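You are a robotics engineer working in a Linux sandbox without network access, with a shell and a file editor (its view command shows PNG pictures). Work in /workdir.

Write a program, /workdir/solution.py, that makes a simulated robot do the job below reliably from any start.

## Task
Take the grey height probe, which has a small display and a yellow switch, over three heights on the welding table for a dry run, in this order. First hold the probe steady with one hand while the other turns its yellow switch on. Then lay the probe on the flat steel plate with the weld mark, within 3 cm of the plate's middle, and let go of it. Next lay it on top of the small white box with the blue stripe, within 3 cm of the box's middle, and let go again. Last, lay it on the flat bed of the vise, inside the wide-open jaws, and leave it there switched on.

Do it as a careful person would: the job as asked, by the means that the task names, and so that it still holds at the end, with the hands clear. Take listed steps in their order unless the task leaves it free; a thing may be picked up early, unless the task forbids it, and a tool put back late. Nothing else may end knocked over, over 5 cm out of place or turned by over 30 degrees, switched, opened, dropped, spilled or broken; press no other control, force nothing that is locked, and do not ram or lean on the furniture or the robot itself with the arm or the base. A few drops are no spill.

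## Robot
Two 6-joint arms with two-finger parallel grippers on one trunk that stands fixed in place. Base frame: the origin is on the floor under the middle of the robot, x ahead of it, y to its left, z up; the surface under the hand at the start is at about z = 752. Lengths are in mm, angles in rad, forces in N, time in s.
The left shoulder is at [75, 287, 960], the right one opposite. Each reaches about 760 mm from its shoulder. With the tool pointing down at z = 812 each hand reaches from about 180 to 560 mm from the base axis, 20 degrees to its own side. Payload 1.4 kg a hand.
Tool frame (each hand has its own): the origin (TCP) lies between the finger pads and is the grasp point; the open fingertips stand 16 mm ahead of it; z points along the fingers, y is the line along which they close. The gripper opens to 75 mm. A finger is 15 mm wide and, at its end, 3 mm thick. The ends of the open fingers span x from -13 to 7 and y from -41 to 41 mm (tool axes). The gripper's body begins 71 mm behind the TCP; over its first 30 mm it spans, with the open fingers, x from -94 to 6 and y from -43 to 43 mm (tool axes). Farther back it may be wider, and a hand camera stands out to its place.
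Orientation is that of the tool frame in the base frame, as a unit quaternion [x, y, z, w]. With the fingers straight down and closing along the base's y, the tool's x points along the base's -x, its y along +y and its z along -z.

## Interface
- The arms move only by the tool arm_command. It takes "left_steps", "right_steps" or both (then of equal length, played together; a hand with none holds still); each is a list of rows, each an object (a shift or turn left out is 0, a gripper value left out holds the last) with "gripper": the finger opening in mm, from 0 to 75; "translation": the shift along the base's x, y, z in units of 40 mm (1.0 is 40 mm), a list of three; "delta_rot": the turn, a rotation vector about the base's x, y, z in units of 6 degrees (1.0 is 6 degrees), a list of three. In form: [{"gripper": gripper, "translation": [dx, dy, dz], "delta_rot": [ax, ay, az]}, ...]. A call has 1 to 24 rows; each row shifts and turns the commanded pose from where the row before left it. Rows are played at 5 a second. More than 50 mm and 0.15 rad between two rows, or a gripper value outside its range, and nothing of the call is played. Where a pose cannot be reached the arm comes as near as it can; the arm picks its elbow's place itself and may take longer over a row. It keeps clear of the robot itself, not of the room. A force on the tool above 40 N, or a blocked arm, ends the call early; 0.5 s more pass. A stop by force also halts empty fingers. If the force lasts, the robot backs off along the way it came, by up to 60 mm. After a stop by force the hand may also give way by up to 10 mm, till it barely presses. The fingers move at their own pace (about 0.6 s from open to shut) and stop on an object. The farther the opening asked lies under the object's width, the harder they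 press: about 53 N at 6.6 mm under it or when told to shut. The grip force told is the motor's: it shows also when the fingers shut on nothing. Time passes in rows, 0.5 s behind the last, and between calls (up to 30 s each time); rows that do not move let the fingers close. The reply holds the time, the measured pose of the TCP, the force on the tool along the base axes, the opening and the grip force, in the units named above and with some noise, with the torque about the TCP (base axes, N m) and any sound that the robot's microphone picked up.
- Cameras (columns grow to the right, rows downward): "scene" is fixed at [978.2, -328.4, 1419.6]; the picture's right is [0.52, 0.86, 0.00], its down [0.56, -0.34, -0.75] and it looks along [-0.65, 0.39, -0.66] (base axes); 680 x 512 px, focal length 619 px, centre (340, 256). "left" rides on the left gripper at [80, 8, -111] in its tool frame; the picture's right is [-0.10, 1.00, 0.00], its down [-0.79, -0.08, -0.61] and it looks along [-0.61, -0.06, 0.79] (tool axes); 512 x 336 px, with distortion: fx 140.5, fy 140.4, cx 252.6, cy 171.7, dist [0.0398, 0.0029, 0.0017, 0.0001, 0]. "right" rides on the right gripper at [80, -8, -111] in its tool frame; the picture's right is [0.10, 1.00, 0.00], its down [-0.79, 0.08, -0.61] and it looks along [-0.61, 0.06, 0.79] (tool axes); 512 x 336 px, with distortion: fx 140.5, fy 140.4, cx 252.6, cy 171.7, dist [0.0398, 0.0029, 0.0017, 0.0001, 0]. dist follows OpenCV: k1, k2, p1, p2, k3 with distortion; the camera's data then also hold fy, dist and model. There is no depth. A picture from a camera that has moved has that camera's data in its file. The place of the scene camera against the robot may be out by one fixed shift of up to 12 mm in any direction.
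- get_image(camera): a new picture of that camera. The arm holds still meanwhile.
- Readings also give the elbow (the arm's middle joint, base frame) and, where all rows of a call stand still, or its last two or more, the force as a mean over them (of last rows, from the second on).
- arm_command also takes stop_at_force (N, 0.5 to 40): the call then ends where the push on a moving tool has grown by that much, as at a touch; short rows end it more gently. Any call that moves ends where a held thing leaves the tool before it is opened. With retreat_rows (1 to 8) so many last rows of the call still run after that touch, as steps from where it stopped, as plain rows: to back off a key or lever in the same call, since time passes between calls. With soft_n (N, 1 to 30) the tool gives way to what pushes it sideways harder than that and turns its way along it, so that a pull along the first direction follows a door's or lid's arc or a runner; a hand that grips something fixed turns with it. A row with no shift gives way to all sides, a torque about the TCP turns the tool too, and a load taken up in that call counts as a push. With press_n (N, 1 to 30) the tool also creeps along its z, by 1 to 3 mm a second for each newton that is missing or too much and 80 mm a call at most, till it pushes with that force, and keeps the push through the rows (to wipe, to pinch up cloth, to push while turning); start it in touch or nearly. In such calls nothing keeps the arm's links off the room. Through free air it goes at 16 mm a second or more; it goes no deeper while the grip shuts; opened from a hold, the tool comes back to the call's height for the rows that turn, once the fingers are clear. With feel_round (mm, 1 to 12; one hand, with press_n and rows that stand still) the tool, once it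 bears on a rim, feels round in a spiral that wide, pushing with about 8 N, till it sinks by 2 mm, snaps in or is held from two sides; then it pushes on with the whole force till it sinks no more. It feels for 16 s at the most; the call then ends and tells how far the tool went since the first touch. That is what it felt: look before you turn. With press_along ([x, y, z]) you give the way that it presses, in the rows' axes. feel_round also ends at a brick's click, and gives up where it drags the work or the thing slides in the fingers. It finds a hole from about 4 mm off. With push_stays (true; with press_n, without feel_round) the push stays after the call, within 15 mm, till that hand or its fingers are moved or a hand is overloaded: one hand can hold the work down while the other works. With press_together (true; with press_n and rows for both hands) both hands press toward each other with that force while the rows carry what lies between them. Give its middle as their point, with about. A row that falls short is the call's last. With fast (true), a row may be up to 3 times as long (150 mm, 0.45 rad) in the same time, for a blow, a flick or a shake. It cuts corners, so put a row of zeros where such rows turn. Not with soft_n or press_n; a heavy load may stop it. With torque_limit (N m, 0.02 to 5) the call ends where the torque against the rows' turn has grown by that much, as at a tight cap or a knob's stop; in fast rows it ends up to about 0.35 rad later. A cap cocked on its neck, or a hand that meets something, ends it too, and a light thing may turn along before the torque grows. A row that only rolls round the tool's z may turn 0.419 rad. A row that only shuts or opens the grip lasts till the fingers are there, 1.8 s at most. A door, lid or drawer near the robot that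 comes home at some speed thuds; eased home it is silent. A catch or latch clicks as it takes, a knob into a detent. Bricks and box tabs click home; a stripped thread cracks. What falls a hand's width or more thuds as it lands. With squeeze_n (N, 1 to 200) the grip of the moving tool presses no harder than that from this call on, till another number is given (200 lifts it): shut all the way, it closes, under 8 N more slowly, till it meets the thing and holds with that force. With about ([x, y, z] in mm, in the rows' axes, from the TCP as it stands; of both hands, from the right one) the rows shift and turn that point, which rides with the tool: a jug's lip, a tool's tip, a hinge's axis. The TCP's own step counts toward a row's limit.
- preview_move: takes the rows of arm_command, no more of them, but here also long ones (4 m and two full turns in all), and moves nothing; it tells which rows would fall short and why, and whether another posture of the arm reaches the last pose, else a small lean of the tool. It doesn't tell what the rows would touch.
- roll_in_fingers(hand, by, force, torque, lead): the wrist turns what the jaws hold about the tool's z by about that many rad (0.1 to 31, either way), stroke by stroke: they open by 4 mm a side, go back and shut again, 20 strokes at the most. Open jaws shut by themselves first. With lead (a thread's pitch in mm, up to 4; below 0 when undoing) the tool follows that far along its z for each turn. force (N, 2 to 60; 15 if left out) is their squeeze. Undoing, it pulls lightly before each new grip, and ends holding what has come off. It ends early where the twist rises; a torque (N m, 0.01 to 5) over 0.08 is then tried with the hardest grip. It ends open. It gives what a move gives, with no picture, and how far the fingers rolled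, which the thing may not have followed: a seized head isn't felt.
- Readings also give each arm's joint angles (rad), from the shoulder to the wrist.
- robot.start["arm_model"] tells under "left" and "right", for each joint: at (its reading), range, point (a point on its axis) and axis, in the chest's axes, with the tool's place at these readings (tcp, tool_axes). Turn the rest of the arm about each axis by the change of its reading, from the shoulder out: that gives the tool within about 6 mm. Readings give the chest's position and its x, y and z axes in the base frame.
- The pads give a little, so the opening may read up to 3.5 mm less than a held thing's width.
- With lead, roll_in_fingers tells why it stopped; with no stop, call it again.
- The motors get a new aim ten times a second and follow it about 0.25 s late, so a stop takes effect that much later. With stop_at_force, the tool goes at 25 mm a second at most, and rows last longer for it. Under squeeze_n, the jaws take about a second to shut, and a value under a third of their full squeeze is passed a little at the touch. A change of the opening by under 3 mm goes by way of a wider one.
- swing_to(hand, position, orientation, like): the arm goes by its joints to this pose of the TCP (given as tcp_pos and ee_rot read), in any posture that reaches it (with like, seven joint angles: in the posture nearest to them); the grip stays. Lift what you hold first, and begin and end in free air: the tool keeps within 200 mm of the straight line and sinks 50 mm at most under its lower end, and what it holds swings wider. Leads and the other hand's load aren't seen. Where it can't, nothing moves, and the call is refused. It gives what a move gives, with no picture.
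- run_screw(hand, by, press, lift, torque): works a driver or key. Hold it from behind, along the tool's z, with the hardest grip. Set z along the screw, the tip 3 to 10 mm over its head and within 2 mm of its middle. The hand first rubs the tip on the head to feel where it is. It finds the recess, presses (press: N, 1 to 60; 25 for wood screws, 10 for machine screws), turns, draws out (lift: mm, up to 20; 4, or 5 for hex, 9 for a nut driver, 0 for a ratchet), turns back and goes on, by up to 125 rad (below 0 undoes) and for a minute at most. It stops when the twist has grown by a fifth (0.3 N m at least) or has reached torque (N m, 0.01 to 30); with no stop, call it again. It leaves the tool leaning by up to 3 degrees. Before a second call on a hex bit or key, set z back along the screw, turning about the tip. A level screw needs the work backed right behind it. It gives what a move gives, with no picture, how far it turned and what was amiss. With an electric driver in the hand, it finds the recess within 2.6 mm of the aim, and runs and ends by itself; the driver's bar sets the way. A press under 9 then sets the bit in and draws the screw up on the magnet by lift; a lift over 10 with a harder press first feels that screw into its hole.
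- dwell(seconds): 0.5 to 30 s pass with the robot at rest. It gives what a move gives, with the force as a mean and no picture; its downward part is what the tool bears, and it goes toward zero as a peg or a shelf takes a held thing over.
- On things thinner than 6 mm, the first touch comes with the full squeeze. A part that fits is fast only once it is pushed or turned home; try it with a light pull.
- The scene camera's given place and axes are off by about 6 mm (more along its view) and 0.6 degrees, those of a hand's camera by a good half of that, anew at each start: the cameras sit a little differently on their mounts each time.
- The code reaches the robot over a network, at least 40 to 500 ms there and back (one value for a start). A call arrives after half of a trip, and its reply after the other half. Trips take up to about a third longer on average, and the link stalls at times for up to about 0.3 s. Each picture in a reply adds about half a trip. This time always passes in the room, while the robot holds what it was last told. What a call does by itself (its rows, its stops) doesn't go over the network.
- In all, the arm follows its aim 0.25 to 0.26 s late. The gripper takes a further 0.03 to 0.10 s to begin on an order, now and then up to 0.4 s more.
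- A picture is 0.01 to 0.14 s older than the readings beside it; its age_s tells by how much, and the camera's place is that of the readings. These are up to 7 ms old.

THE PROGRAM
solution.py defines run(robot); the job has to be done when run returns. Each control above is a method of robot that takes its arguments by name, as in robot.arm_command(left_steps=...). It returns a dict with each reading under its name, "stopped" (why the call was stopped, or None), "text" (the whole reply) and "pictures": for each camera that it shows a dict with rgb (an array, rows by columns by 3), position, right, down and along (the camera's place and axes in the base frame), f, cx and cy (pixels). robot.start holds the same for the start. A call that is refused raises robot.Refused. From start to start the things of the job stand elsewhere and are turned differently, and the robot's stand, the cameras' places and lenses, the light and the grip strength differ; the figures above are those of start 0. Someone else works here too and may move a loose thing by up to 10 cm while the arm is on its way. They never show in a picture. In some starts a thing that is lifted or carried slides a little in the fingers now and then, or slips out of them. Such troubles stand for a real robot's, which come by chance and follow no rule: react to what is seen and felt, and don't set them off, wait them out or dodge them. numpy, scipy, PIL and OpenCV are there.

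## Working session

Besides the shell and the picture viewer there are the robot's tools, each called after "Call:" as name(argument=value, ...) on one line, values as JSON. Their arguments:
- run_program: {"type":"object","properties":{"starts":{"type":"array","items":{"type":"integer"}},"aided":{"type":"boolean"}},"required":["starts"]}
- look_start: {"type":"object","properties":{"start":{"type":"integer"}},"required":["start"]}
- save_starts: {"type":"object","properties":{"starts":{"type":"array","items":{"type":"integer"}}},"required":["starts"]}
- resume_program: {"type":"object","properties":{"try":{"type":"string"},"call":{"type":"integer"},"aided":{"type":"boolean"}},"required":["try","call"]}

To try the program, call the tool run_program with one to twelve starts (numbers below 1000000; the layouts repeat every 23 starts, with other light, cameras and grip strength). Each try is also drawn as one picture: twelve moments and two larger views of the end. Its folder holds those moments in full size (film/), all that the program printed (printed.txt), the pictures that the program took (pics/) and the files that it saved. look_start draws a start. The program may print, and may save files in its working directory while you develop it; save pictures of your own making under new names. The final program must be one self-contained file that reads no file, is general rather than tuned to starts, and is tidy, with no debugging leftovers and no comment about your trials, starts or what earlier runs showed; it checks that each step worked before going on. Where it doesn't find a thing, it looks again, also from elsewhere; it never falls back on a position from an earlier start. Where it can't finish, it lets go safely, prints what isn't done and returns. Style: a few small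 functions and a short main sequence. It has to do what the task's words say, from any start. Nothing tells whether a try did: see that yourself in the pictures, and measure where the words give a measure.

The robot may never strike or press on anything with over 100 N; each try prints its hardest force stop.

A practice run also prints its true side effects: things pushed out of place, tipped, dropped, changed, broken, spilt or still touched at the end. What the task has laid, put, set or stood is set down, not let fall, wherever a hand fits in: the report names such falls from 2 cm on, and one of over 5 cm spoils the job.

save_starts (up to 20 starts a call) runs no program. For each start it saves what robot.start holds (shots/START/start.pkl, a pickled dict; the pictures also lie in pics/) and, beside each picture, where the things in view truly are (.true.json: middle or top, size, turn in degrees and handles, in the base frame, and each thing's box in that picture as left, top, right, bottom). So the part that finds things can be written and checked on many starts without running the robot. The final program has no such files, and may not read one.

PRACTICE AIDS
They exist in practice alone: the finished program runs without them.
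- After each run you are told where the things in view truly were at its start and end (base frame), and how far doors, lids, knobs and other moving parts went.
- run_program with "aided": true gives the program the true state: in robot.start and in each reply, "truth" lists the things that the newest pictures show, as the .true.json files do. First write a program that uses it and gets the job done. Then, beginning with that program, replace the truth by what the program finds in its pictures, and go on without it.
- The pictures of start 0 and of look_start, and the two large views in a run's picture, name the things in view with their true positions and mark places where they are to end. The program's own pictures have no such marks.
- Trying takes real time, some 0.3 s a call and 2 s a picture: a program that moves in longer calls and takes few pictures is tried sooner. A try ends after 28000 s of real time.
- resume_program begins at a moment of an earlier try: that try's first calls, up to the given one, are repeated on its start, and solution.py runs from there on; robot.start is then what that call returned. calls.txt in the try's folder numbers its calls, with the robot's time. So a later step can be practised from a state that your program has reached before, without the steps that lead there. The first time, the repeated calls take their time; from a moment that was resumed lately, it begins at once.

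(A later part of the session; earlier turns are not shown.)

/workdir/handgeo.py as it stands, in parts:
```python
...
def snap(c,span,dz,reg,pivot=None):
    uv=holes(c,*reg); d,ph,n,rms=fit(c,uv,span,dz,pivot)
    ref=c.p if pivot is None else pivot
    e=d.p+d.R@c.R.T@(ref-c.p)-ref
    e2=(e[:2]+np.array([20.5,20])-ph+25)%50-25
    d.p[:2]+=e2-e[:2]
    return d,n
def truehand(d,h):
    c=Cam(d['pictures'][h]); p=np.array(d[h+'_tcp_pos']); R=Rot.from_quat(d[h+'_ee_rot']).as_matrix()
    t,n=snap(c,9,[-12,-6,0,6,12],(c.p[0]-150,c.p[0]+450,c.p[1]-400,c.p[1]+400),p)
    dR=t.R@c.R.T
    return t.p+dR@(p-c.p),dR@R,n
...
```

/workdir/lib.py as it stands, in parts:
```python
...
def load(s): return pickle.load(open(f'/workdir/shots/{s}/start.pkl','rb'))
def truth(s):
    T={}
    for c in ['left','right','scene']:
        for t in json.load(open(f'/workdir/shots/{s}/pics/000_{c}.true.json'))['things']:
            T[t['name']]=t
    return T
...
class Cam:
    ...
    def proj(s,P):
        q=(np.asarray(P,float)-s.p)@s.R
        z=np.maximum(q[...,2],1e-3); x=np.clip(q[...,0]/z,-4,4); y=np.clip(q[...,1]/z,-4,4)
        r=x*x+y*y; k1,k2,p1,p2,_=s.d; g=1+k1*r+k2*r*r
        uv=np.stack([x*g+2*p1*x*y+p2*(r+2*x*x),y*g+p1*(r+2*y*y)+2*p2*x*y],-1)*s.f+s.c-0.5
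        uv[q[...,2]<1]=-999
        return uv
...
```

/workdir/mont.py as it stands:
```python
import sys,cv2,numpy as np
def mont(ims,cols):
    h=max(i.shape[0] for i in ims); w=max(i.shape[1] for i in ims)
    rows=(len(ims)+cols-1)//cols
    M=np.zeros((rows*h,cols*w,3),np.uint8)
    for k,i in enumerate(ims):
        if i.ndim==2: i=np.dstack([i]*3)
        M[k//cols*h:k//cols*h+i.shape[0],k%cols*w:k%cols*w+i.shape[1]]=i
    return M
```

```bash
cd /workdir; cat > reg.py <<'E'
from handgeo import *
import os
def scene(s):
    f=f'/workdir/tmp/reg{s}.pkl'
    if not os.path.exists(f):
        c,_=snap(Cam(load(s)['pictures']['scene']),2.4,[-24,-16,-8,0,8,16,24],(200,900,-550,550)); pickle.dump(c,open(f,'wb'))
    return pickle.load(open(f,'rb'))
def patch(c,ctr,yaw,z,a,b,res):
    U,V=np.meshgrid(np.arange(-a,a+.01,res),np.arange(b,-b-.01,-res)); cs,sn=np.cos(yaw),np.sin(yaw)
    uv=c.proj(np.stack([ctr[0]+cs*U-sn*V,ctr[1]+sn*U+cs*V,np.full_like(U,z)],-1)).astype(np.float32)
    return cv2.remap(c.rgb,uv[...,0],uv[...,1],cv2.INTER_CUBIC)[:,:,::-1].copy()
E
python3 -c "
from reg import *
ims=[]
for s in range(100):
    c=scene(s); t=truth(s).get('weld test plate')
    if t is None: print(s,'none'); continue
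    i=patch(c,t['centre'],np.radians(t['yaw']),764,99,79,1); cv2.putText(i,str(s),(2,12),0,.45,(0,255,255)); ims.append(i)
cv2.imwrite('tmp/a.png',mont(ims[:80],10))
ims=[]
for s in range(100):
    c=scene(s); t=truth(s).get('nozzle box')
    if t is None: print(s,'none'); continue
    i=patch(c,t['centre'],np.radians(t['yaw']),802,79,66,.8); cv2.putText(i,str(s),(2,12),0,.45,(0,255,255)); ims.append(i)
cv2.imwrite('tmp/b.png',mont(ims[:50],10))
"
```

```text
(no output)
```

View /workdir/tmp/a.png

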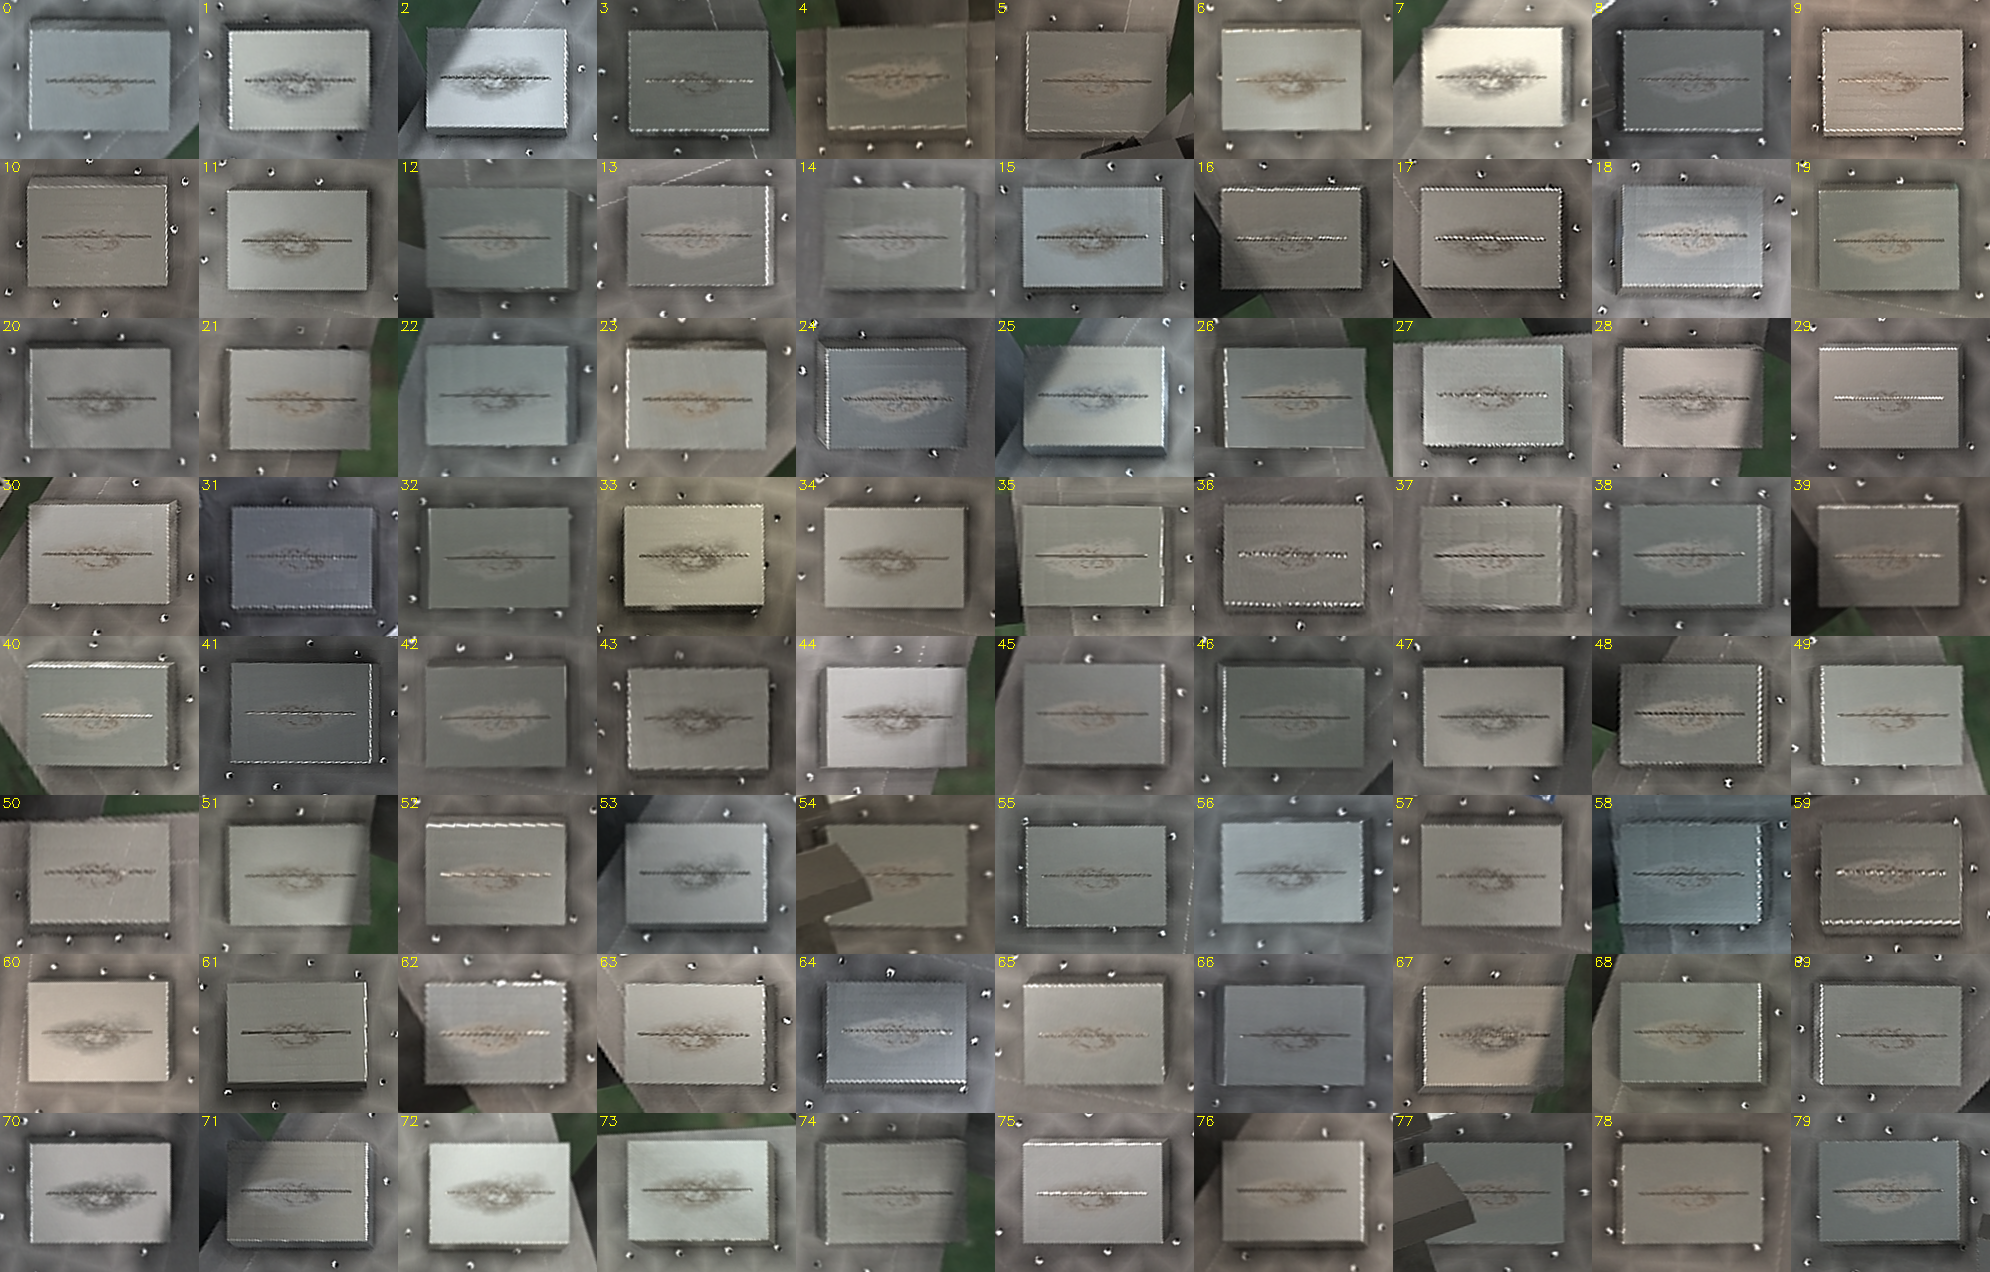

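View /workdir/tmp/b.png

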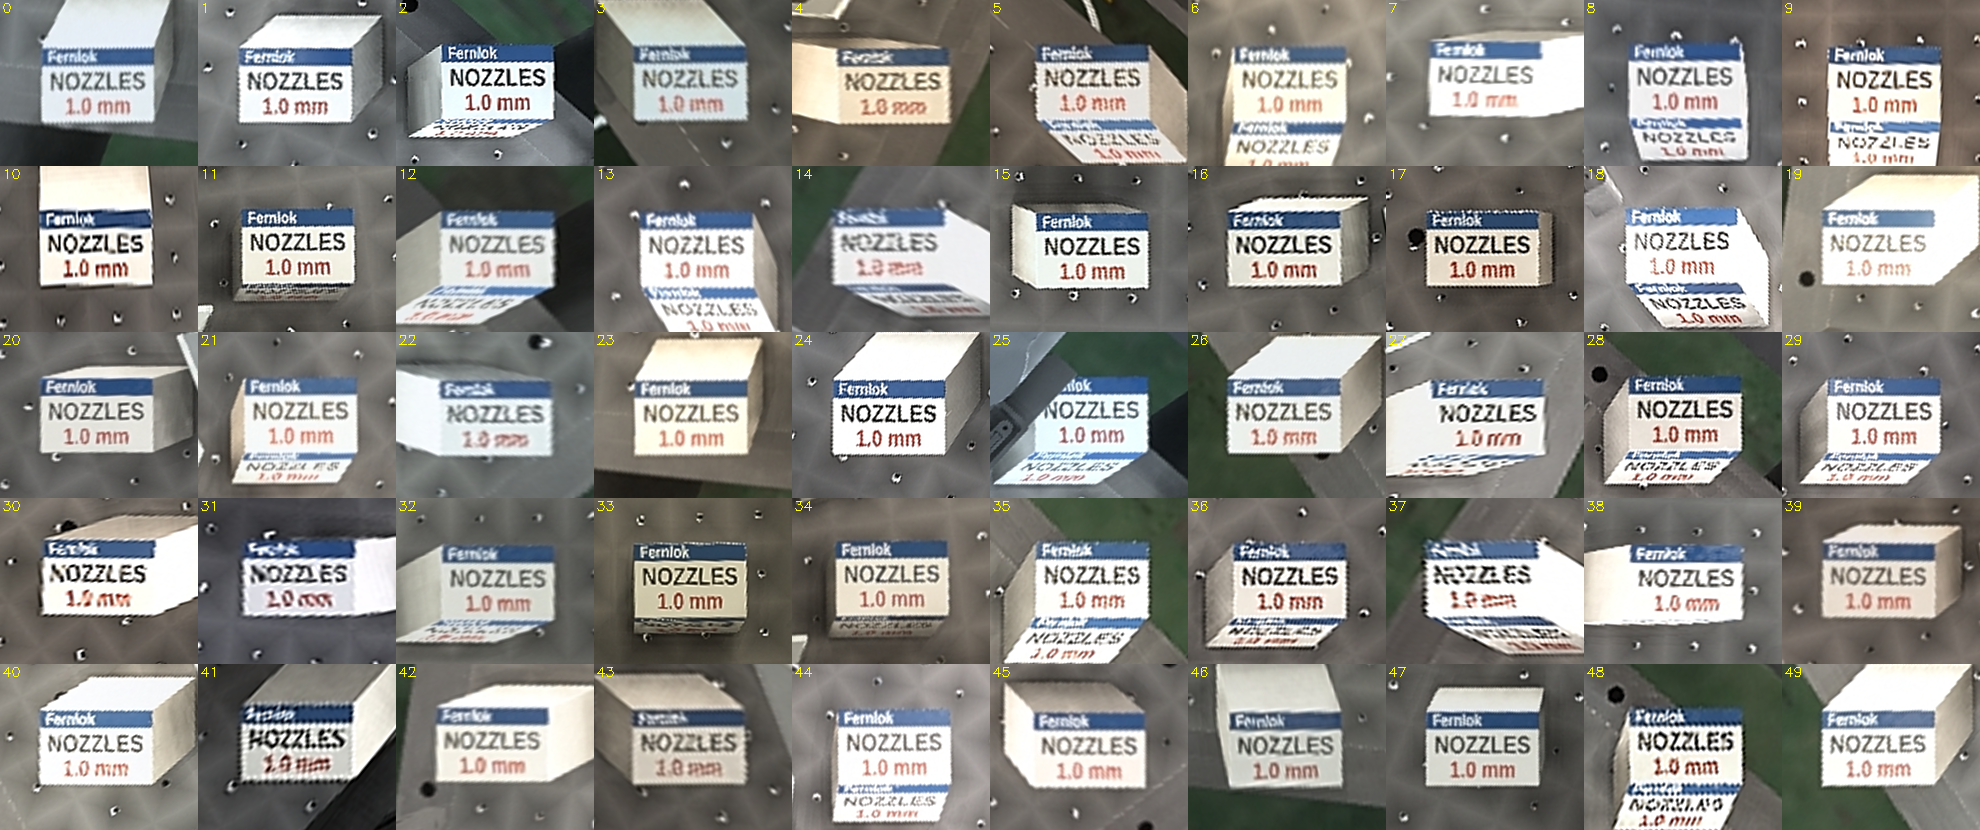

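```bash
cd /workdir; python3 -c "
from reg import *
ims=[]
for s,z in [(21,802),(21,842),(8,802),(8,842),(17,802),(17,842),(9,802),(9,842)]:
    c=scene(s); t=truth(s)['vise bed']; ctr=np.array(t['top'])+[0,-90,0]
    i=patch(c,ctr,np.pi/2,z,220,90,.45); i=(255*(i/255.)**.6).astype(np.uint8)
    for u in range(-300,130,20):
        x=int((u+90+220)/.45); cv2.line(i,(x,0),(x,12 if u%100 else 400),(0,255,255)); cv2.putText(i,str(u),(x-12,24),0,.33,(0,255,255))
    for v in (-44,44): y=int((90-v)/.45); cv2.line(i,(0,y),(30,y),(0,0,255));cv2.line(i,(950,y),(990,y),(0,0,255))
    ims.append(i)
cv2.imwrite('tmp/a.png',mont(ims,2))
ims=[]
for z,ss in [(782,range(0,100)),(800,range(100))]:
    A=np.mean([patch(scene(s),np.array(truth(s)['probe switch']['centre'])+[55,0,0],0,z,90,30,.2) for s in ss],0).astype(np.uint8)
    for u in range(-80,90,10):
        x=int((u+90)/.2); cv2.line(A,(x,0),(x,12),(0,255,255)); cv2.putText(A,str(u),(x-12,24),0,.4,(0,255,255))
    for v in range(-20,30,10): y=int((30-v)/.2); cv2.line(A,(0,y),(30,y),(0,0,255))
    ims.append(A)
cv2.imwrite('tmp/b.png',mont(ims,2))
"
```

```text
(no output)
```

View /workdir/tmp/a.png

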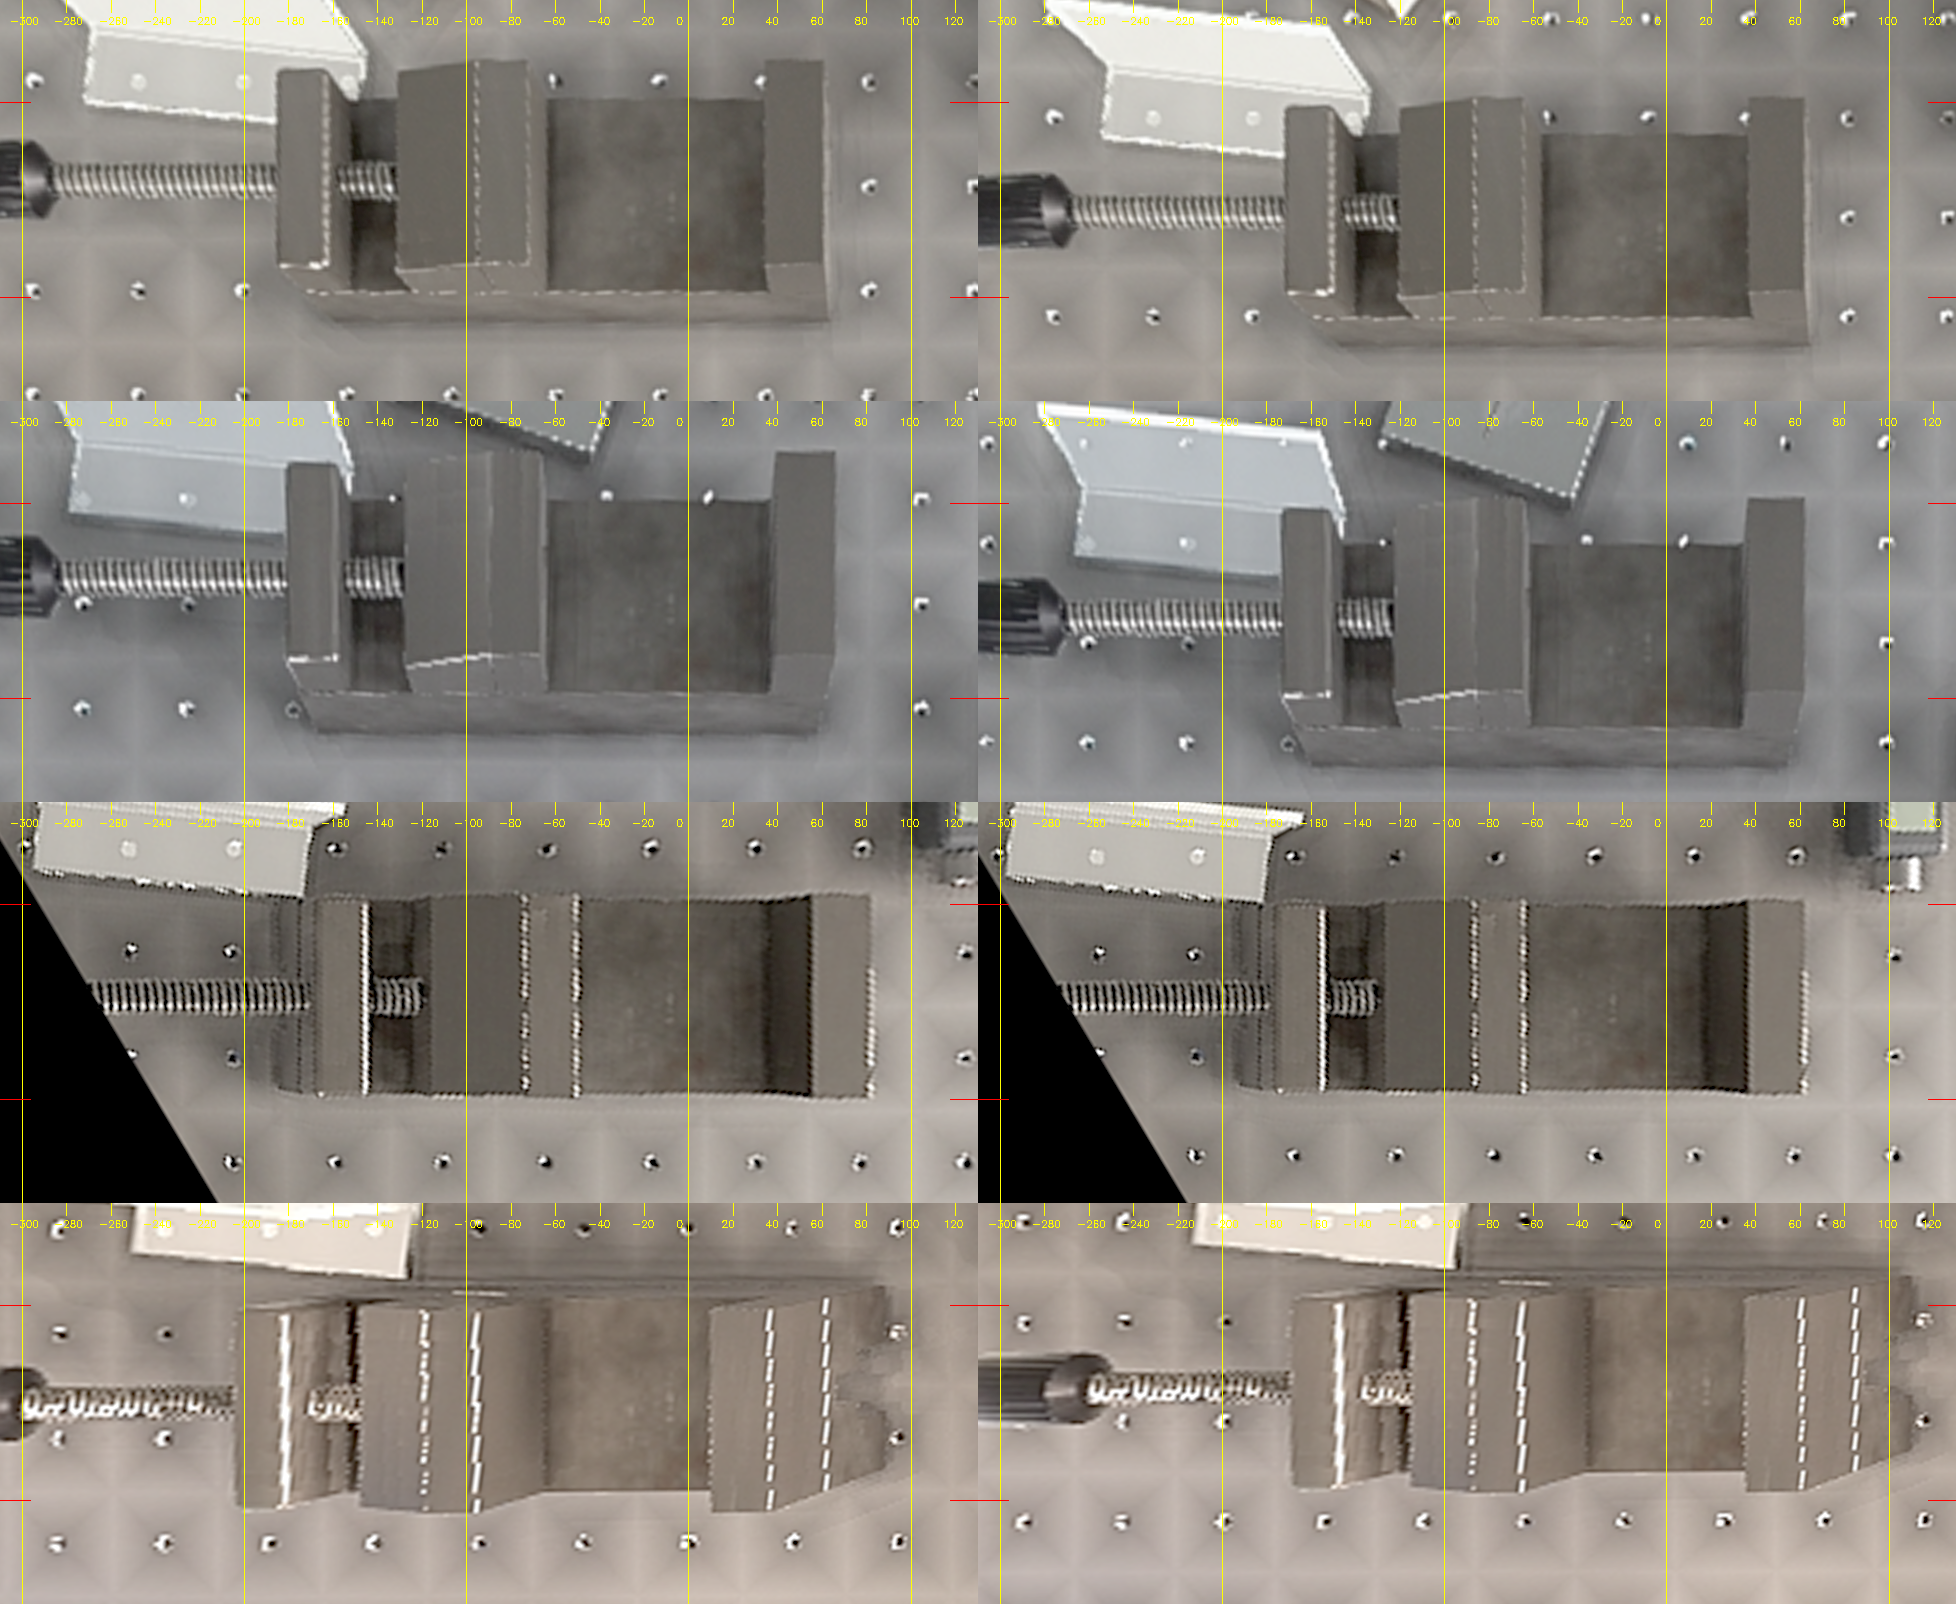

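View /workdir/tmp/b.png

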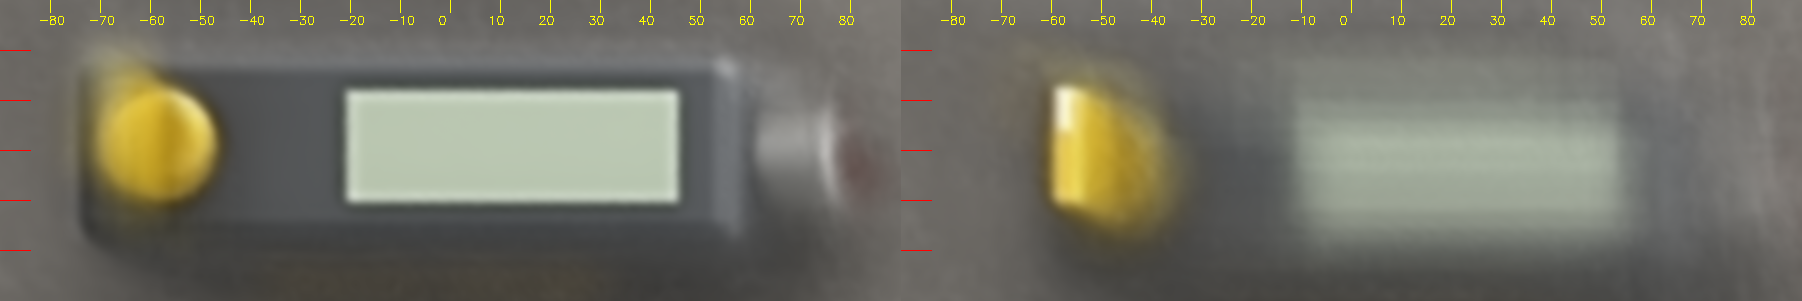

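```bash
cd /workdir; mkdir -p src; cat > src/10_head.py <<'E'
"""Switch the height probe on, then lay it on the plate, on the box and in the vise.

Lengths are in mm and angles in rad. Every picture is registered on the table's
hole grid, which also tells where each hand truly is.
"""
import copy
import itertools
from collections import namedtuple

import cv2
import numpy as np
from scipy.optimize import least_squares
from scipy.spatial.transform import Rotation

DEG = np.pi / 180
UP = np.array([0.0, 0.0, 1.0])
TABLE, PITCH = 752.0, 50.0
PLATE_TOP, BOX_TOP, BED_TOP, JAW_TOP = TABLE + 12, TABLE + 50, TABLE + 50, TABLE + 90
PROBE_HEIGHT, PROBE_WIDTH = 30.0, 40.0
KNOB_AT, BLADE_HEIGHT, KNOB_TRAVEL = -55.5, 18.0, 60 * DEG

Thing = namedtuple("Thing", "pos yaw score")


class Trouble(Exception):
    """A step could not be done."""


def turn(vector):
    return Rotation.from_rotvec(vector).as_matrix()


def angle_between(new, old):
    return Rotation.from_matrix(new @ np.swapaxes(old, -1, -2)).as_rotvec()


def heading(yaw):
    return np.stack([np.cos(yaw), np.sin(yaw), np.zeros_like(yaw)], -1)


def wrap(value, period=2 * np.pi):
    return (value + period / 2) % period - period / 2


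E
cat > src/20_cam.py <<'E'
# ---------------------------------------------------------------- cameras

class Camera:
    """One picture with the pose and lens it was taken with."""

    def __init__(self, picture):
        self.rgb = np.ascontiguousarray(picture["rgb"])
        self.clear = np.ones(self.rgb.shape[:2], np.uint8)
        self.pos = np.array(picture["position"], float)
        self.axes = Rotation.from_matrix(np.array([picture[k] for k in ("right", "down", "along")]).T).as_matrix()
        self.focal = np.array([picture["f"], picture.get("fy", picture["f"])])
        self.centre = np.array([picture["cx"], picture["cy"]]) - 0.5
        self.dist = np.array(picture.get("dist", np.zeros(5)), float)

    def moved(self, rotation, shift):
        other = copy.copy(self)
        other.axes, other.pos = rotation @ self.axes, self.pos + shift
        return other

    def project(self, points):
        local = (points - self.pos) @ self.axes
        x, y = np.moveaxis(np.clip(local[..., :2] / np.maximum(local[..., 2:], 1e-6), -4, 4), -1, 0)
        k1, k2, p1, p2, _ = self.dist
        r2 = x * x + y * y
        gain = 1 + k1 * r2 + k2 * r2 * r2 + 2 * p1 * y + 2 * p2 * x
        return np.stack([x * gain + p2 * r2, y * gain + p1 * r2], -1) * self.focal + self.centre

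    def rays(self, pixels):
        flat = ((pixels - self.centre) / self.focal).reshape(-1, 1, 2)
        flat = cv2.undistortPointsIter(flat, np.eye(3), self.dist, None, None, (3, 30, 1e-8))[:, 0]
        return np.c_[flat, np.ones(len(flat))] @ self.axes.T

    def from_above(self, centre, half, step):
        """The picture laid onto the level plane through centre (rows along x), and where it is valid."""
        line = np.arange(-half, half + 1) * step
        points = np.stack(np.broadcast_arrays(line[:, None], line[None], 0.0), -1) + centre
        where = self.project(points).astype(np.float32)
        return (cv2.remap(self.rgb, where, None, cv2.INTER_LINEAR, borderMode=cv2.BORDER_REPLICATE),
                cv2.remap(self.clear, where, None, cv2.INTER_NEAREST))


def spot_holes(camera, centre, radius, step=1.25):
    """Table points that look like holes: small spots of contrast in a quiet ring."""
    half = int(radius / step)
    rgb, valid = camera.from_above(np.r_[centre[:2], TABLE], half, step)
    grey = cv2.cvtColor(rgb, cv2.COLOR_RGB2GRAY)
    level = cv2.medianBlur(grey, 13).astype(np.float32)
    contrast = np.abs(grey - level) / (level + 25)
    spot = cv2.GaussianBlur(contrast, (0, 0), 2.6 / step)
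    ring = (np.abs(np.hypot(*np.mgrid[-12:13, -12:13]) * step - 12) < 3).astype(np.float32)
    quiet = spot > np.maximum(0.025, 4 * cv2.filter2D(contrast, -1, ring / ring.sum()))
    found = quiet & (spot == cv2.dilate(spot, np.ones((17, 17)))) & (cv2.erode(valid, np.ones((7, 7))) > 0)
    return np.c_[(np.argwhere(found) - half) * step + centre[:2], np.full(found.sum(), TABLE)]


def fit_grid(camera, spots, angle, height):
    """Turn and raise the camera till the spots form the table's grid. Gives the camera and its holes, or None."""
    if len(spots) < 12:
        return None
    rays = spots - camera.pos
    steps = np.linspace(-angle, angle, 11)
    tries = np.array(list(itertools.product(steps, repeat=3)))
    turned = np.einsum("kij,nj->kni", turn(tries), rays)
    lifts = np.linspace(-height, height, 7)
    drop = (camera.pos[2] + lifts - TABLE)[:, None, None, None]
    waves = np.exp(2j * np.pi / PITCH * drop * turned[..., :2] / -turned[..., 2:]).sum(2)
    lift, k = np.unravel_index(np.abs(waves).sum(2).argmax(), waves.shape[:2])
    fit = np.r_[tries[k], lifts[lift], np.angle(waves[lift, k]) * PITCH / (2 * np.pi)]

    def on_table(x):
        ray = rays @ turn(x[:3]).T
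        return ray[:, :2] / -ray[:, 2:] * (camera.pos[2] + x[3] - TABLE)

    for limit in (8, 5, 3.5):
        miss = wrap(on_table(fit) - fit[4:], PITCH)
        good, nodes = np.hypot(*miss.T) < limit, on_table(fit) - fit[4:] - miss
        if good.sum() < max(12, 0.3 * len(spots)):
            return None
        fit = least_squares(lambda x: (on_table(x) - x[4:] - nodes)[good].ravel(), fit,
                            loss="soft_l1", x_scale=[0.01] * 3 + [1] * 3).x
    holes = nodes[good] + fit[4:] + camera.pos[:2]
    return camera.moved(turn(fit[:3]), fit[3] * UP), holes


E
cat > src/30_find.py <<'E'
# ---------------------------------------------------------------- finding things

class Sheet:
    """A picture seen from above in a thing's own axes (u ahead, v to its left), for all shifts at once."""

    def __init__(self, camera, centre, reach, size, step):
        self.camera, self.centre, self.step = camera, centre, step
        self.shifts = int(reach / step)
        self.half = self.shifts + int(size / step) + 2
        self.planes = {}

    def cues(self, height, yaw):
        """Maps of brightness, colours and edges on the level plane this far above the centre."""
        if height not in self.planes:
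            rgb, valid = self.camera.from_above(self.centre + height * UP, self.half, self.step)
            red, green, blue = cv2.split(np.log(cv2.GaussianBlur(rgb.astype(np.float32), (0, 0), 1 / self.step) + 12))
            self.planes[height] = cv2.merge([(red + green + blue) / 3, red - green, green - blue, valid.astype(np.float32)])
        spin = cv2.getRotationMatrix2D((self.half, self.half), -yaw / DEG, 1)
        light, red, yellow, valid = cv2.split(cv2.warpAffine(self.planes[height], spin, (2 * self.half + 1,) * 2))
        du, dv = (1 - 0.02 / (0.02 + np.abs(slope)) for slope in np.gradient(light, self.step))
        return dict(light=light, red=red, yellow=yellow, across=du - dv / 2, along=dv - du / 2, rough=du + dv,
                    valid=valid > 0.99)

    def means(self, height, yaw):
        """A function that gives the mean of a cue over a rectangle (nan where that is mostly hidden)."""
        cues = self.cues(height, yaw)
        sums = {"valid": cv2.integral(cues["valid"].astype(np.uint8))}

        def total(name, u0, u1, v0, v1):
            if name not in sums:
                sums[name] = cv2.integral(cues[name] * cues["valid"])
            first = self.half - self.shifts + np.round(np.array([u0, u1, v0, v1]) / self.step).astype(int) + [0, 1, 0, 1]
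            a, b, c, d = (slice(k, k + 2 * self.shifts + 1) for k in first)
            return sums[name][b, d] - sums[name][a, d] - sums[name][b, c] + sums[name][a, c]

        def mean(name, u0, u1, v0, v1):
            count = total("valid", u0, u1, v0, v1)
            enough = count * self.step ** 2 > 0.25 * (u1 - u0) * (v1 - v0)
            return total(name, u0, u1, v0, v1) / np.where(enough, count, np.nan)
        return mean


def evidence(value, full):
    """A cue as a vote from -1 to 1; what is hidden does not vote."""
    return np.nan_to_num(np.tanh(value / full))


def rate_probe(sheet, yaw):
    """A pale display on a dark top, and a yellow knob behind it."""
    top, knob = sheet.means(0, yaw), sheet.means(6, yaw)
    rims = [top("light", -19, 44, 7, 10) - top("light", -19, 44, 12, 15),
            top("light", -19, 44, -10, -7) - top("light", -19, 44, -15, -12),
            top("light", -19.5, -16.5, -9, 9) - top("light", -24.5, -21.5, -9, 9),
            top("light", 41.5, 44.5, -9, 9) - top("light", 46.5, 49.5, -9, 9)]
    yellow = knob("yellow", KNOB_AT - 8, KNOB_AT + 8, -8, 8) - top("yellow", -34, -24, -14, 14)
    return sum(evidence(rim, 0.7) for rim in rims) / 6 + evidence(yellow, 0.7) / 3


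def rate_plate(sheet, yaw):
    """A smooth rectangle with a weld line down its middle."""
    top = sheet.means(0, yaw)
    lines = [top("along", -66, 66, v - 2, v + 2) for v in (-50, 50)] + [top("along", -52, 52, -2, 2)]
    lines += [top("across", u - 2, u + 2, -46, 46) for u in (-70, 70)]
    rough = np.fmax(top("rough", -62, 62, 22, 42), top("rough", -62, 62, -42, -22))
    return sum(evidence(line, 0.25) for line in lines) / 5 - evidence(rough, 2)


def rate_box(sheet, yaw):
    """A white label with a blue stripe along one side and a red line of text."""
    top = sheet.means(0, yaw)

    def blue(*area):
        return -top("yellow", *area) - top("red", *area)
    white = (-42, 42, -29, -24)
    votes = [blue(0, 44, 18, 29) - blue(0, 44, 3, 14), blue(-44, 0, 18, 29) - blue(-44, 0, 3, 14),
             blue(36, 44, 18, 29) - blue(46, 54, 18, 29), blue(0, 44, 24, 29) - blue(0, 44, 31, 36),
             3 * (top("red", -26, 26, -22, -11) - top("red", -26, 26, -3, 10)),
             top("light", *white) - top("light", 0, 44, 18, 29)]
    return sum(evidence(vote, 0.5) for vote in votes) / len(votes)


def rate_vise(sheet, yaw):
    """The edges of two jaws and of the screw's block, over a dark bed; u runs toward the fixed jaw."""
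    bed, top = sheet.means(0, yaw), sheet.means(JAW_TOP - BED_TOP, yaw)
    lines = [top("across", u - 2, u + 2, -40, 40) for u in (75.5, 50, -50, -72.5, -137, -159)]
    lines += [top("along", u0, u1, v - 2, v + 2) for u0, u1 in ((52, 74), (-72, -52)) for v in (-43.5, 43.5)]
    lines += [bed("along", -45, 45, v - 2, v + 2) for v in (-43.5, 43.5)]
    dark = np.fmax(bed("light", -45, 45, 50, 70), bed("light", -45, 45, -70, -50)) - bed("light", -35, 35, -35, 35)
    return sum(evidence(line, 0.3) for line in lines) / 15 + evidence(dark, 0.4) / 5


# How each thing is rated, how far it extends from its middle, and the least score that counts.
KINDS = {"probe": (rate_probe, 70, 0.5), "plate": (rate_plate, 90, 0.45),
         "box": (rate_box, 66, 0.5), "vise": (rate_vise, 168, 0.5)}


def best_match(camera, kind, centre, reach, yaws, step):
    rate, size, _ = KINDS[kind]
    sheet = Sheet(camera, centre, reach, size, step)
    best = Thing(centre, 0.0, -np.inf)
    for yaw in yaws:
        score = rate(sheet, yaw)
        if score.max() > best.score:
            u, v = (np.array(np.unravel_index(score.argmax(), score.shape)) - sheet.shifts) * step
            best = Thing(centre + u * heading(yaw) + v * heading(yaw + np.pi / 2), wrap(yaw), score.max())
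    return best


def match(camera, kind, centre, reach, yaw=0.0, yaw_reach=np.pi):
    """Where a thing's top is, within reach of centre and at its height, or None."""
    rough = best_match(camera, kind, centre, reach, yaw + np.arange(-yaw_reach, yaw_reach, 5 * DEG), 2.0)
    fine = best_match(camera, kind, rough.pos, 5, rough.yaw + np.arange(-4, 4.1, 0.5) * DEG, 0.5)
    return fine if fine.score > KINDS[kind][2] else None


E
cat > t_find.py <<'E'
import sys,time,pickle,json,numpy as np
from lib import load,truth
np.set_printoptions(precision=1,suppress=True,linewidth=200)
exec(''.join(open(f'/workdir/src/{n}.py').read() for n in ['10_head','20_cam','30_find']))
def reg(s):
    c=Camera(load(s)['pictures']['scene']); sp=spot_holes(c,np.array([500,0,0.]),600)
    c2,h=fit_grid(c,sp,2*DEG,24)
    sh=wrap(np.array([21,19.5])-h[0],50); return c2.moved(np.eye(3),np.r_[sh,0]),h+sh
NM={'probe':('laser height probe',782),'plate':('weld test plate',764),'box':('nozzle box',802),'vise':('vise bed',802)}
def tr(s,k):
    t=truth(s).get(NM[k][0]) or truth(s%23)[NM[k][0]]
    p=np.array(t.get('centre',t.get('top'))); y=t['yaw']*DEG
    if k=='vise': p=p+[0,-13.5,0]; y=y+np.pi
    return p,y
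if __name__=='__main__':
    for k in KINDS: KINDS[k]=KINDS[k][:2]+(-1,)
    for s in range(int(sys.argv[1]),int(sys.argv[2])):
        c,h=reg(s); o=f'{s} {len(h)}'
        for k in sys.argv[3:]:
            t=time.time(); m=match(c,k,np.array([480,-30,NM[k][1]],float),460); p,y=tr(s,k)
            e=(m.pos-p)[:2]; ey=wrap(m.yaw-y,np.pi if k=='plate' else 2*np.pi)/DEG
            o+=f' | {k} {m.score:.2f} {e[0]:.1f} {e[1]:.1f} {ey:.1f} {time.time()-t:.1f}s'+(' BAD' if np.hypot(*e)>6 else '')
        print(o,flush=True)
E
export OMP_NUM_THREADS=1; (python3 t_find.py 0 12 probe plate box vise > tmp/f1.txt &  python3 t_find.py 12 24 probe plate box vise > tmp/f2.txt; wait); cat tmp/f1.txt tmp/f2.txt
```

```text
0 125 | probe 0.76 0.5 -0.0 -0.0 2.3s | plate 0.91 -0.4 0.4 -0.0 1.7s | box 0.75 -2.4 0.2 0.5 2.7s | vise 0.85 -2.5 -1.5 -0.0 4.6s
1 200 | probe 0.78 -0.5 -0.0 -0.0 2.3s | plate 0.86 -0.0 0.1 0.0 1.6s | box 0.77 -2.4 -0.1 -0.0 2.3s | vise 0.86 -2.5 -0.5 -0.0 3.6s
2 92 | probe 0.75 -1.0 -0.5 1.0 2.0s | plate 0.81 -0.8 -0.0 -0.0 1.5s | box 0.81 -2.0 1.2 -0.0 2.6s | vise 0.86 -3.0 -1.0 -0.0 3.9s
3 172 | probe 0.75 -0.5 1.0 -1.0 2.3s | plate 0.86 -0.9 1.0 -0.5 1.8s | box 0.69 411.2 -313.7 -156.0 3.0s BAD | vise 0.85 -2.5 -0.0 -0.0 4.2s
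4 111 | probe 0.83 0.5 -0.0 -0.0 2.3s | plate 0.84 -2.0 0.5 0.5 1.7s | box 0.70 -2.5 1.6 0.5 2.4s | vise 0.89 -2.5 -1.0 0.5 4.5s
5 176 | probe 0.79 0.0 1.0 -1.0 2.4s | plate 0.84 -1.9 1.1 -0.0 1.7s | box 0.75 -1.5 1.2 1.5 2.9s | vise 0.90 -3.0 0.5 -0.0 4.2s
6 151 | probe 0.79 -0.5 -0.0 -0.0 2.6s | plate 0.89 -1.5 0.2 0.5 1.7s | box 0.64 -1.0 1.9 1.0 2.6s | vise 0.84 -2.5 -0.5 0.5 4.1s
7 123 | probe 0.76 0.5 0.0 -0.0 2.2s | plate 0.87 -1.1 0.2 0.5 1.7s | box 0.70 -2.1 -0.5 -0.5 2.6s | vise 0.82 -2.5 -1.0 -0.0 3.9s
8 187 | probe 0.78 0.5 0.5 -0.0 2.2s | plate 0.90 -1.1 0.3 -0.0 1.6s | box 0.78 -1.0 -0.1 0.5 2.4s | vise 0.91 -3.0 -1.0 -0.5 4.1s
9 190 | probe 0.78 0.0 -0.0 -0.0 2.1s | plate 0.83 -1.7 -0.5 -0.0 1.5s | box 0.69 350.9 -433.0 -5.0 2.3s BAD | vise 0.89 -3.0 -0.5 -0.0 3.6s
10 160 | probe 0.78 -1.0 0.5 -1.0 2.1s | plate 0.87 -2.5 0.9 0.5 1.6s | box 0.81 -3.0 0.1 -0.0 2.5s | vise 0.86 -2.5 -4.0 -0.0 4.0s
11 167 | probe 0.71 -1.0 -0.5 -0.0 2.3s | plate 0.90 -1.7 -0.0 -0.0 1.7s | box 0.80 -1.5 -0.1 -0.0 2.3s | vise 0.93 -2.0 -2.0 -0.0 3.5s
12 108 | probe 0.76 0.5 -0.0 -0.0 2.4s | plate 0.86 0.4 -0.4 -0.5 1.9s | box 0.74 -2.1 1.9 0.5 2.9s | vise 0.86 -2.0 -1.0 -0.0 4.3s
13 175 | probe 0.78 0.0 0.5 -0.0 2.3s | plate 0.87 -1.4 1.1 0.5 1.5s | box 0.68 361.7 -351.9 26.0 2.1s BAD | vise 0.88 -3.0 0.5 -0.0 3.3s
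14 163 | probe 0.78 0.0 -0.0 -0.0 1.9s | plate 0.85 0.1 -0.0 -0.5 1.4s | box 0.71 -2.9 -0.8 0.5 2.2s | vise 0.90 -3.0 -1.5 -0.0 3.8s
15 188 | probe 0.78 -1.0 -0.5 -0.0 2.4s | plate 0.90 -1.6 0.1 0.5 1.8s | box 0.83 -2.0 1.0 0.0 3.1s | vise 0.94 -2.5 -2.0 -0.0 4.4s
16 144 | probe 0.84 -0.5 0.5 -0.0 2.3s | plate 0.80 -2.2 -0.9 0.5 1.7s | box 0.82 -2.4 -0.5 0.5 2.6s | vise 0.90 -2.5 -1.5 -0.0 4.1s
17 220 | probe 0.72 0.5 -0.5 -0.0 2.4s | plate 0.87 -0.2 0.6 -1.0 1.7s | box 0.85 -2.0 -0.2 -0.0 2.6s | vise 0.94 -2.0 -2.0 -0.0 4.4s
18 127 | probe 0.73 -0.5 -0.0 -0.0 2.5s | plate 0.78 -2.3 -0.4 -0.0 1.6s | box 0.71 -2.2 -0.5 0.5 2.8s | vise 0.84 -3.5 -2.0 0.5 3.9s
19 122 | probe 0.82 0.5 -0.0 -0.0 2.2s | plate 0.88 -1.3 1.0 0.5 1.7s | box 0.50 -2.8 0.0 -0.5 2.6s | vise 0.86 -2.5 -1.0 -0.0 3.9s
20 129 | probe 0.74 0.0 -0.0 -0.0 2.2s | plate 0.87 -0.8 0.1 0.5 1.7s | box 0.79 -1.8 -0.3 -0.0 2.6s | vise 0.86 -2.0 -1.5 -0.0 4.1s
21 139 | probe 0.80 0.5 0.5 -0.0 2.1s | plate 0.86 -1.2 1.2 -0.5 1.6s | box 0.70 -1.6 2.0 0.5 2.5s | vise 0.90 -2.0 -1.0 -0.0 3.6s
22 152 | probe 0.80 0.5 0.5 -0.0 2.0s | plate 0.90 -0.6 0.7 -0.0 1.5s | box 0.70 -1.7 1.9 -0.0 2.4s | vise 0.78 -24.6 -173.5 178.5 4.0s BAD
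23 136 | probe 0.73 -0.5 -0.0 -0.0 2.3s | plate 0.90 -0.8 0.7 -0.5 1.6s | box 0.71 -2.9 1.2 0.5 2.4s | vise 0.87 -2.0 -1.5 -0.0 3.7s
```

```bash
cd /workdir; python3 - <<'E'
s=open('src/30_find.py').read()
a=s.index('def rate_probe'); b=s.index('def rate_plate')
s=s[:a]+'''def rate_probe(sheet, yaw):
    """A pale display on a dark top, and a yellow knob behind it."""
    top, knob = sheet.means(0, yaw), sheet.means(6, yaw)
    rims = [top("light", -17, 46, 7, 10) - top("light", -17, 46, 12, 15),
            top("light", -17, 46, -10, -7) - top("light", -17, 46, -15, -12),
            top("light", -17.5, -14.5, -9, 9) - top("light", -22.5, -19.5, -9, 9),
            top("light", 43.5, 46.5, -9, 9) - top("light", 48.5, 51.5, -9, 9)]
    yellow = knob("yellow", KNOB_AT - 8, KNOB_AT + 8, -8, 8) - top("yellow", -34, -24, -14, 14)
    return agreement([evidence(rim, 0.7) for rim in rims], [evidence(yellow, 0.5)])


'''+s[b:]
a=s.index('    votes = [blue(0, 44'); b=s.index('# How each thing')
s=s[:a]+'''    stripe = [blue(0, 44, 18, 29) - blue(0, 44, 3, 14), blue(-44, 0, 18, 29) - blue(-44, 0, 3, 14),
              blue(36, 44, 18, 29) - blue(46, 54, 18, 29), blue(0, 44, 24, 29) - blue(0, 44, 31, 36),
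              top("light", -42, 42, -29, -24) - top("light", 0, 44, 18, 29)]
    text = top("red", -26, 26, -22, -11) - np.fmax(top("red", -26, 26, -3, 10), top("red", -26, 26, -29, -25))
    return agreement([evidence(cue, 0.4) for cue in stripe], [evidence(text, 0.08)])


def rate_vise(sheet, yaw):
    """The edges of two jaws, a dark bed between them and a screw behind; u runs toward the fixed jaw."""
    bed, screw, top = (sheet.means(height, yaw) for height in (0, 19, JAW_TOP - BED_TOP))
    lines = [top("across", u - 2, u + 2, -40, 40) for u in (74, 48.5, -51.5, -74, -138.5, -160.5)]
    lines += [top("along", u0, u1, v - 2, v + 2) for u0, u1 in ((51, 72), (-72, -53)) for v in (-43.5, 43.5)]
    lines += [bed("along", -45, 45, v - 2, v + 2) for v in (-43.5, 43.5)]
    dark = np.fmax(bed("light", -45, 45, 50, 70), bed("light", -45, 45, -70, -50)) - bed("light", -35, 35, -35, 35)
    thread = screw("rough", -215, -180, -8, 8) - np.fmin(screw("rough", -215, -180, 14, 30), screw("rough", -215, -180, -30, -14))
    return np.mean([evidence(cue, 0.3) for cue in lines + [dark, dark, thread, thread]], 0)


'''+s[b:]
s=s.replace('    white = (-42, 42, -29, -24)\n','')
s=s.replace('def rate_probe','''def agreement(votes, other_votes):
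    """High only where both kinds of cue are there."""
    return np.sqrt(np.maximum(np.mean(votes, 0), 0) * np.maximum(np.mean(other_votes, 0), 0))


def rate_probe''').replace('rate_vise, 168','rate_vise, 218')
open('src/30_find.py','w').write(s)
E
sed -i 's/\[21,19.5\]/[23,20]/' t_find.py
cat > summ.py <<'E'
import sys,re,numpy as np
np.set_printoptions(precision=2,suppress=True)
D={}
for l in sys.stdin:
    p=l.split('|')
    for q in p[1:]:
        w=q.split(); 
        if 'BAD' in q: print(p[0],q.strip())
        else: D.setdefault(w[0],[]).append([float(x) for x in w[1:5]]+[int(p[0].split()[0])])
for k,v in D.items():
    v=np.array(v); o=v[:,0].argsort()[:4]; print(k,len(v),'low',v[o][:,[4,0]].tolist(),'mean',v.mean(0)[:4],'sd',v.std(0)[:4],'max',np.abs(v).max(0)[:4])
E
export OMP_NUM_THREADS=1; (timeout 570 python3 t_find.py 0 40 probe plate box vise > tmp/f1.txt &  timeout 570 python3 t_find.py 40 80 probe plate box vise > tmp/f2.txt; wait); cat tmp/f1.txt tmp/f2.txt | python3 summ.py
```

```text
41 175  box 0.11 209.6 -320.2 -98.0 3.0s BAD
62 204  box 0.59 224.5 489.0 -166.0 2.8s BAD
70 153  vise 0.78 1.0 -24.0 -179.5 7.2s BAD
probe 80 low [[33.0, 0.53], [61.0, 0.66], [11.0, 0.78], [34.0, 0.78]] mean [ 0.84 -0.04  0.62 -0.01] sd [0.05 0.58 0.38 0.22] max [0.89 1.   1.5  1.  ]
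plate 80 low [[77.0, 0.75], [54.0, 0.76], [71.0, 0.78], [18.0, 0.78]] mean [0.86 0.95 0.92 0.12] sd [0.04 0.7  0.64 0.47] max [0.92 2.5  3.   1.5 ]
box 78 low [[19.0, 0.56], [44.0, 0.76], [49.0, 0.77], [65.0, 0.77]] mean [0.86 0.05 1.   0.33] sd [0.06 0.65 0.9  0.38] max [0.95 2.1  2.7  1.5 ]
vise 79 low [[56.0, 0.79], [22.0, 0.8], [20.0, 0.81], [27.0, 0.82]] mean [ 0.9  -0.41  0.77  4.59] sd [ 0.04  0.48  0.77 28.15] max [  0.95   1.5    3.   179.5 ]
```

```bash
cd /workdir; grep -h "vise [0-9.]* [-0-9.]* [-0-9.]* -\?17" tmp/f1.txt tmp/f2.txt | cut -d'|' -f1,5; python3 -c "
from mont import *
ims=[]
for s in [41,62,70,33,61,56]:
    i=cv2.imread(f'shots/{s}/pics/000_scene.png'); cv2.putText(i,str(s),(5,25),0,0.9,(0,255,255),2); ims.append(i)
cv2.imwrite(f'tmp/a.png',mont(ims,3))
"
```

```text
11 167 | vise 0.83 0.5 0.0 179.0 6.9s
20 129 | vise 0.81 0.0 -0.5 179.5 7.3s
70 153 | vise 0.78 1.0 -24.0 -179.5 7.2s BAD
```

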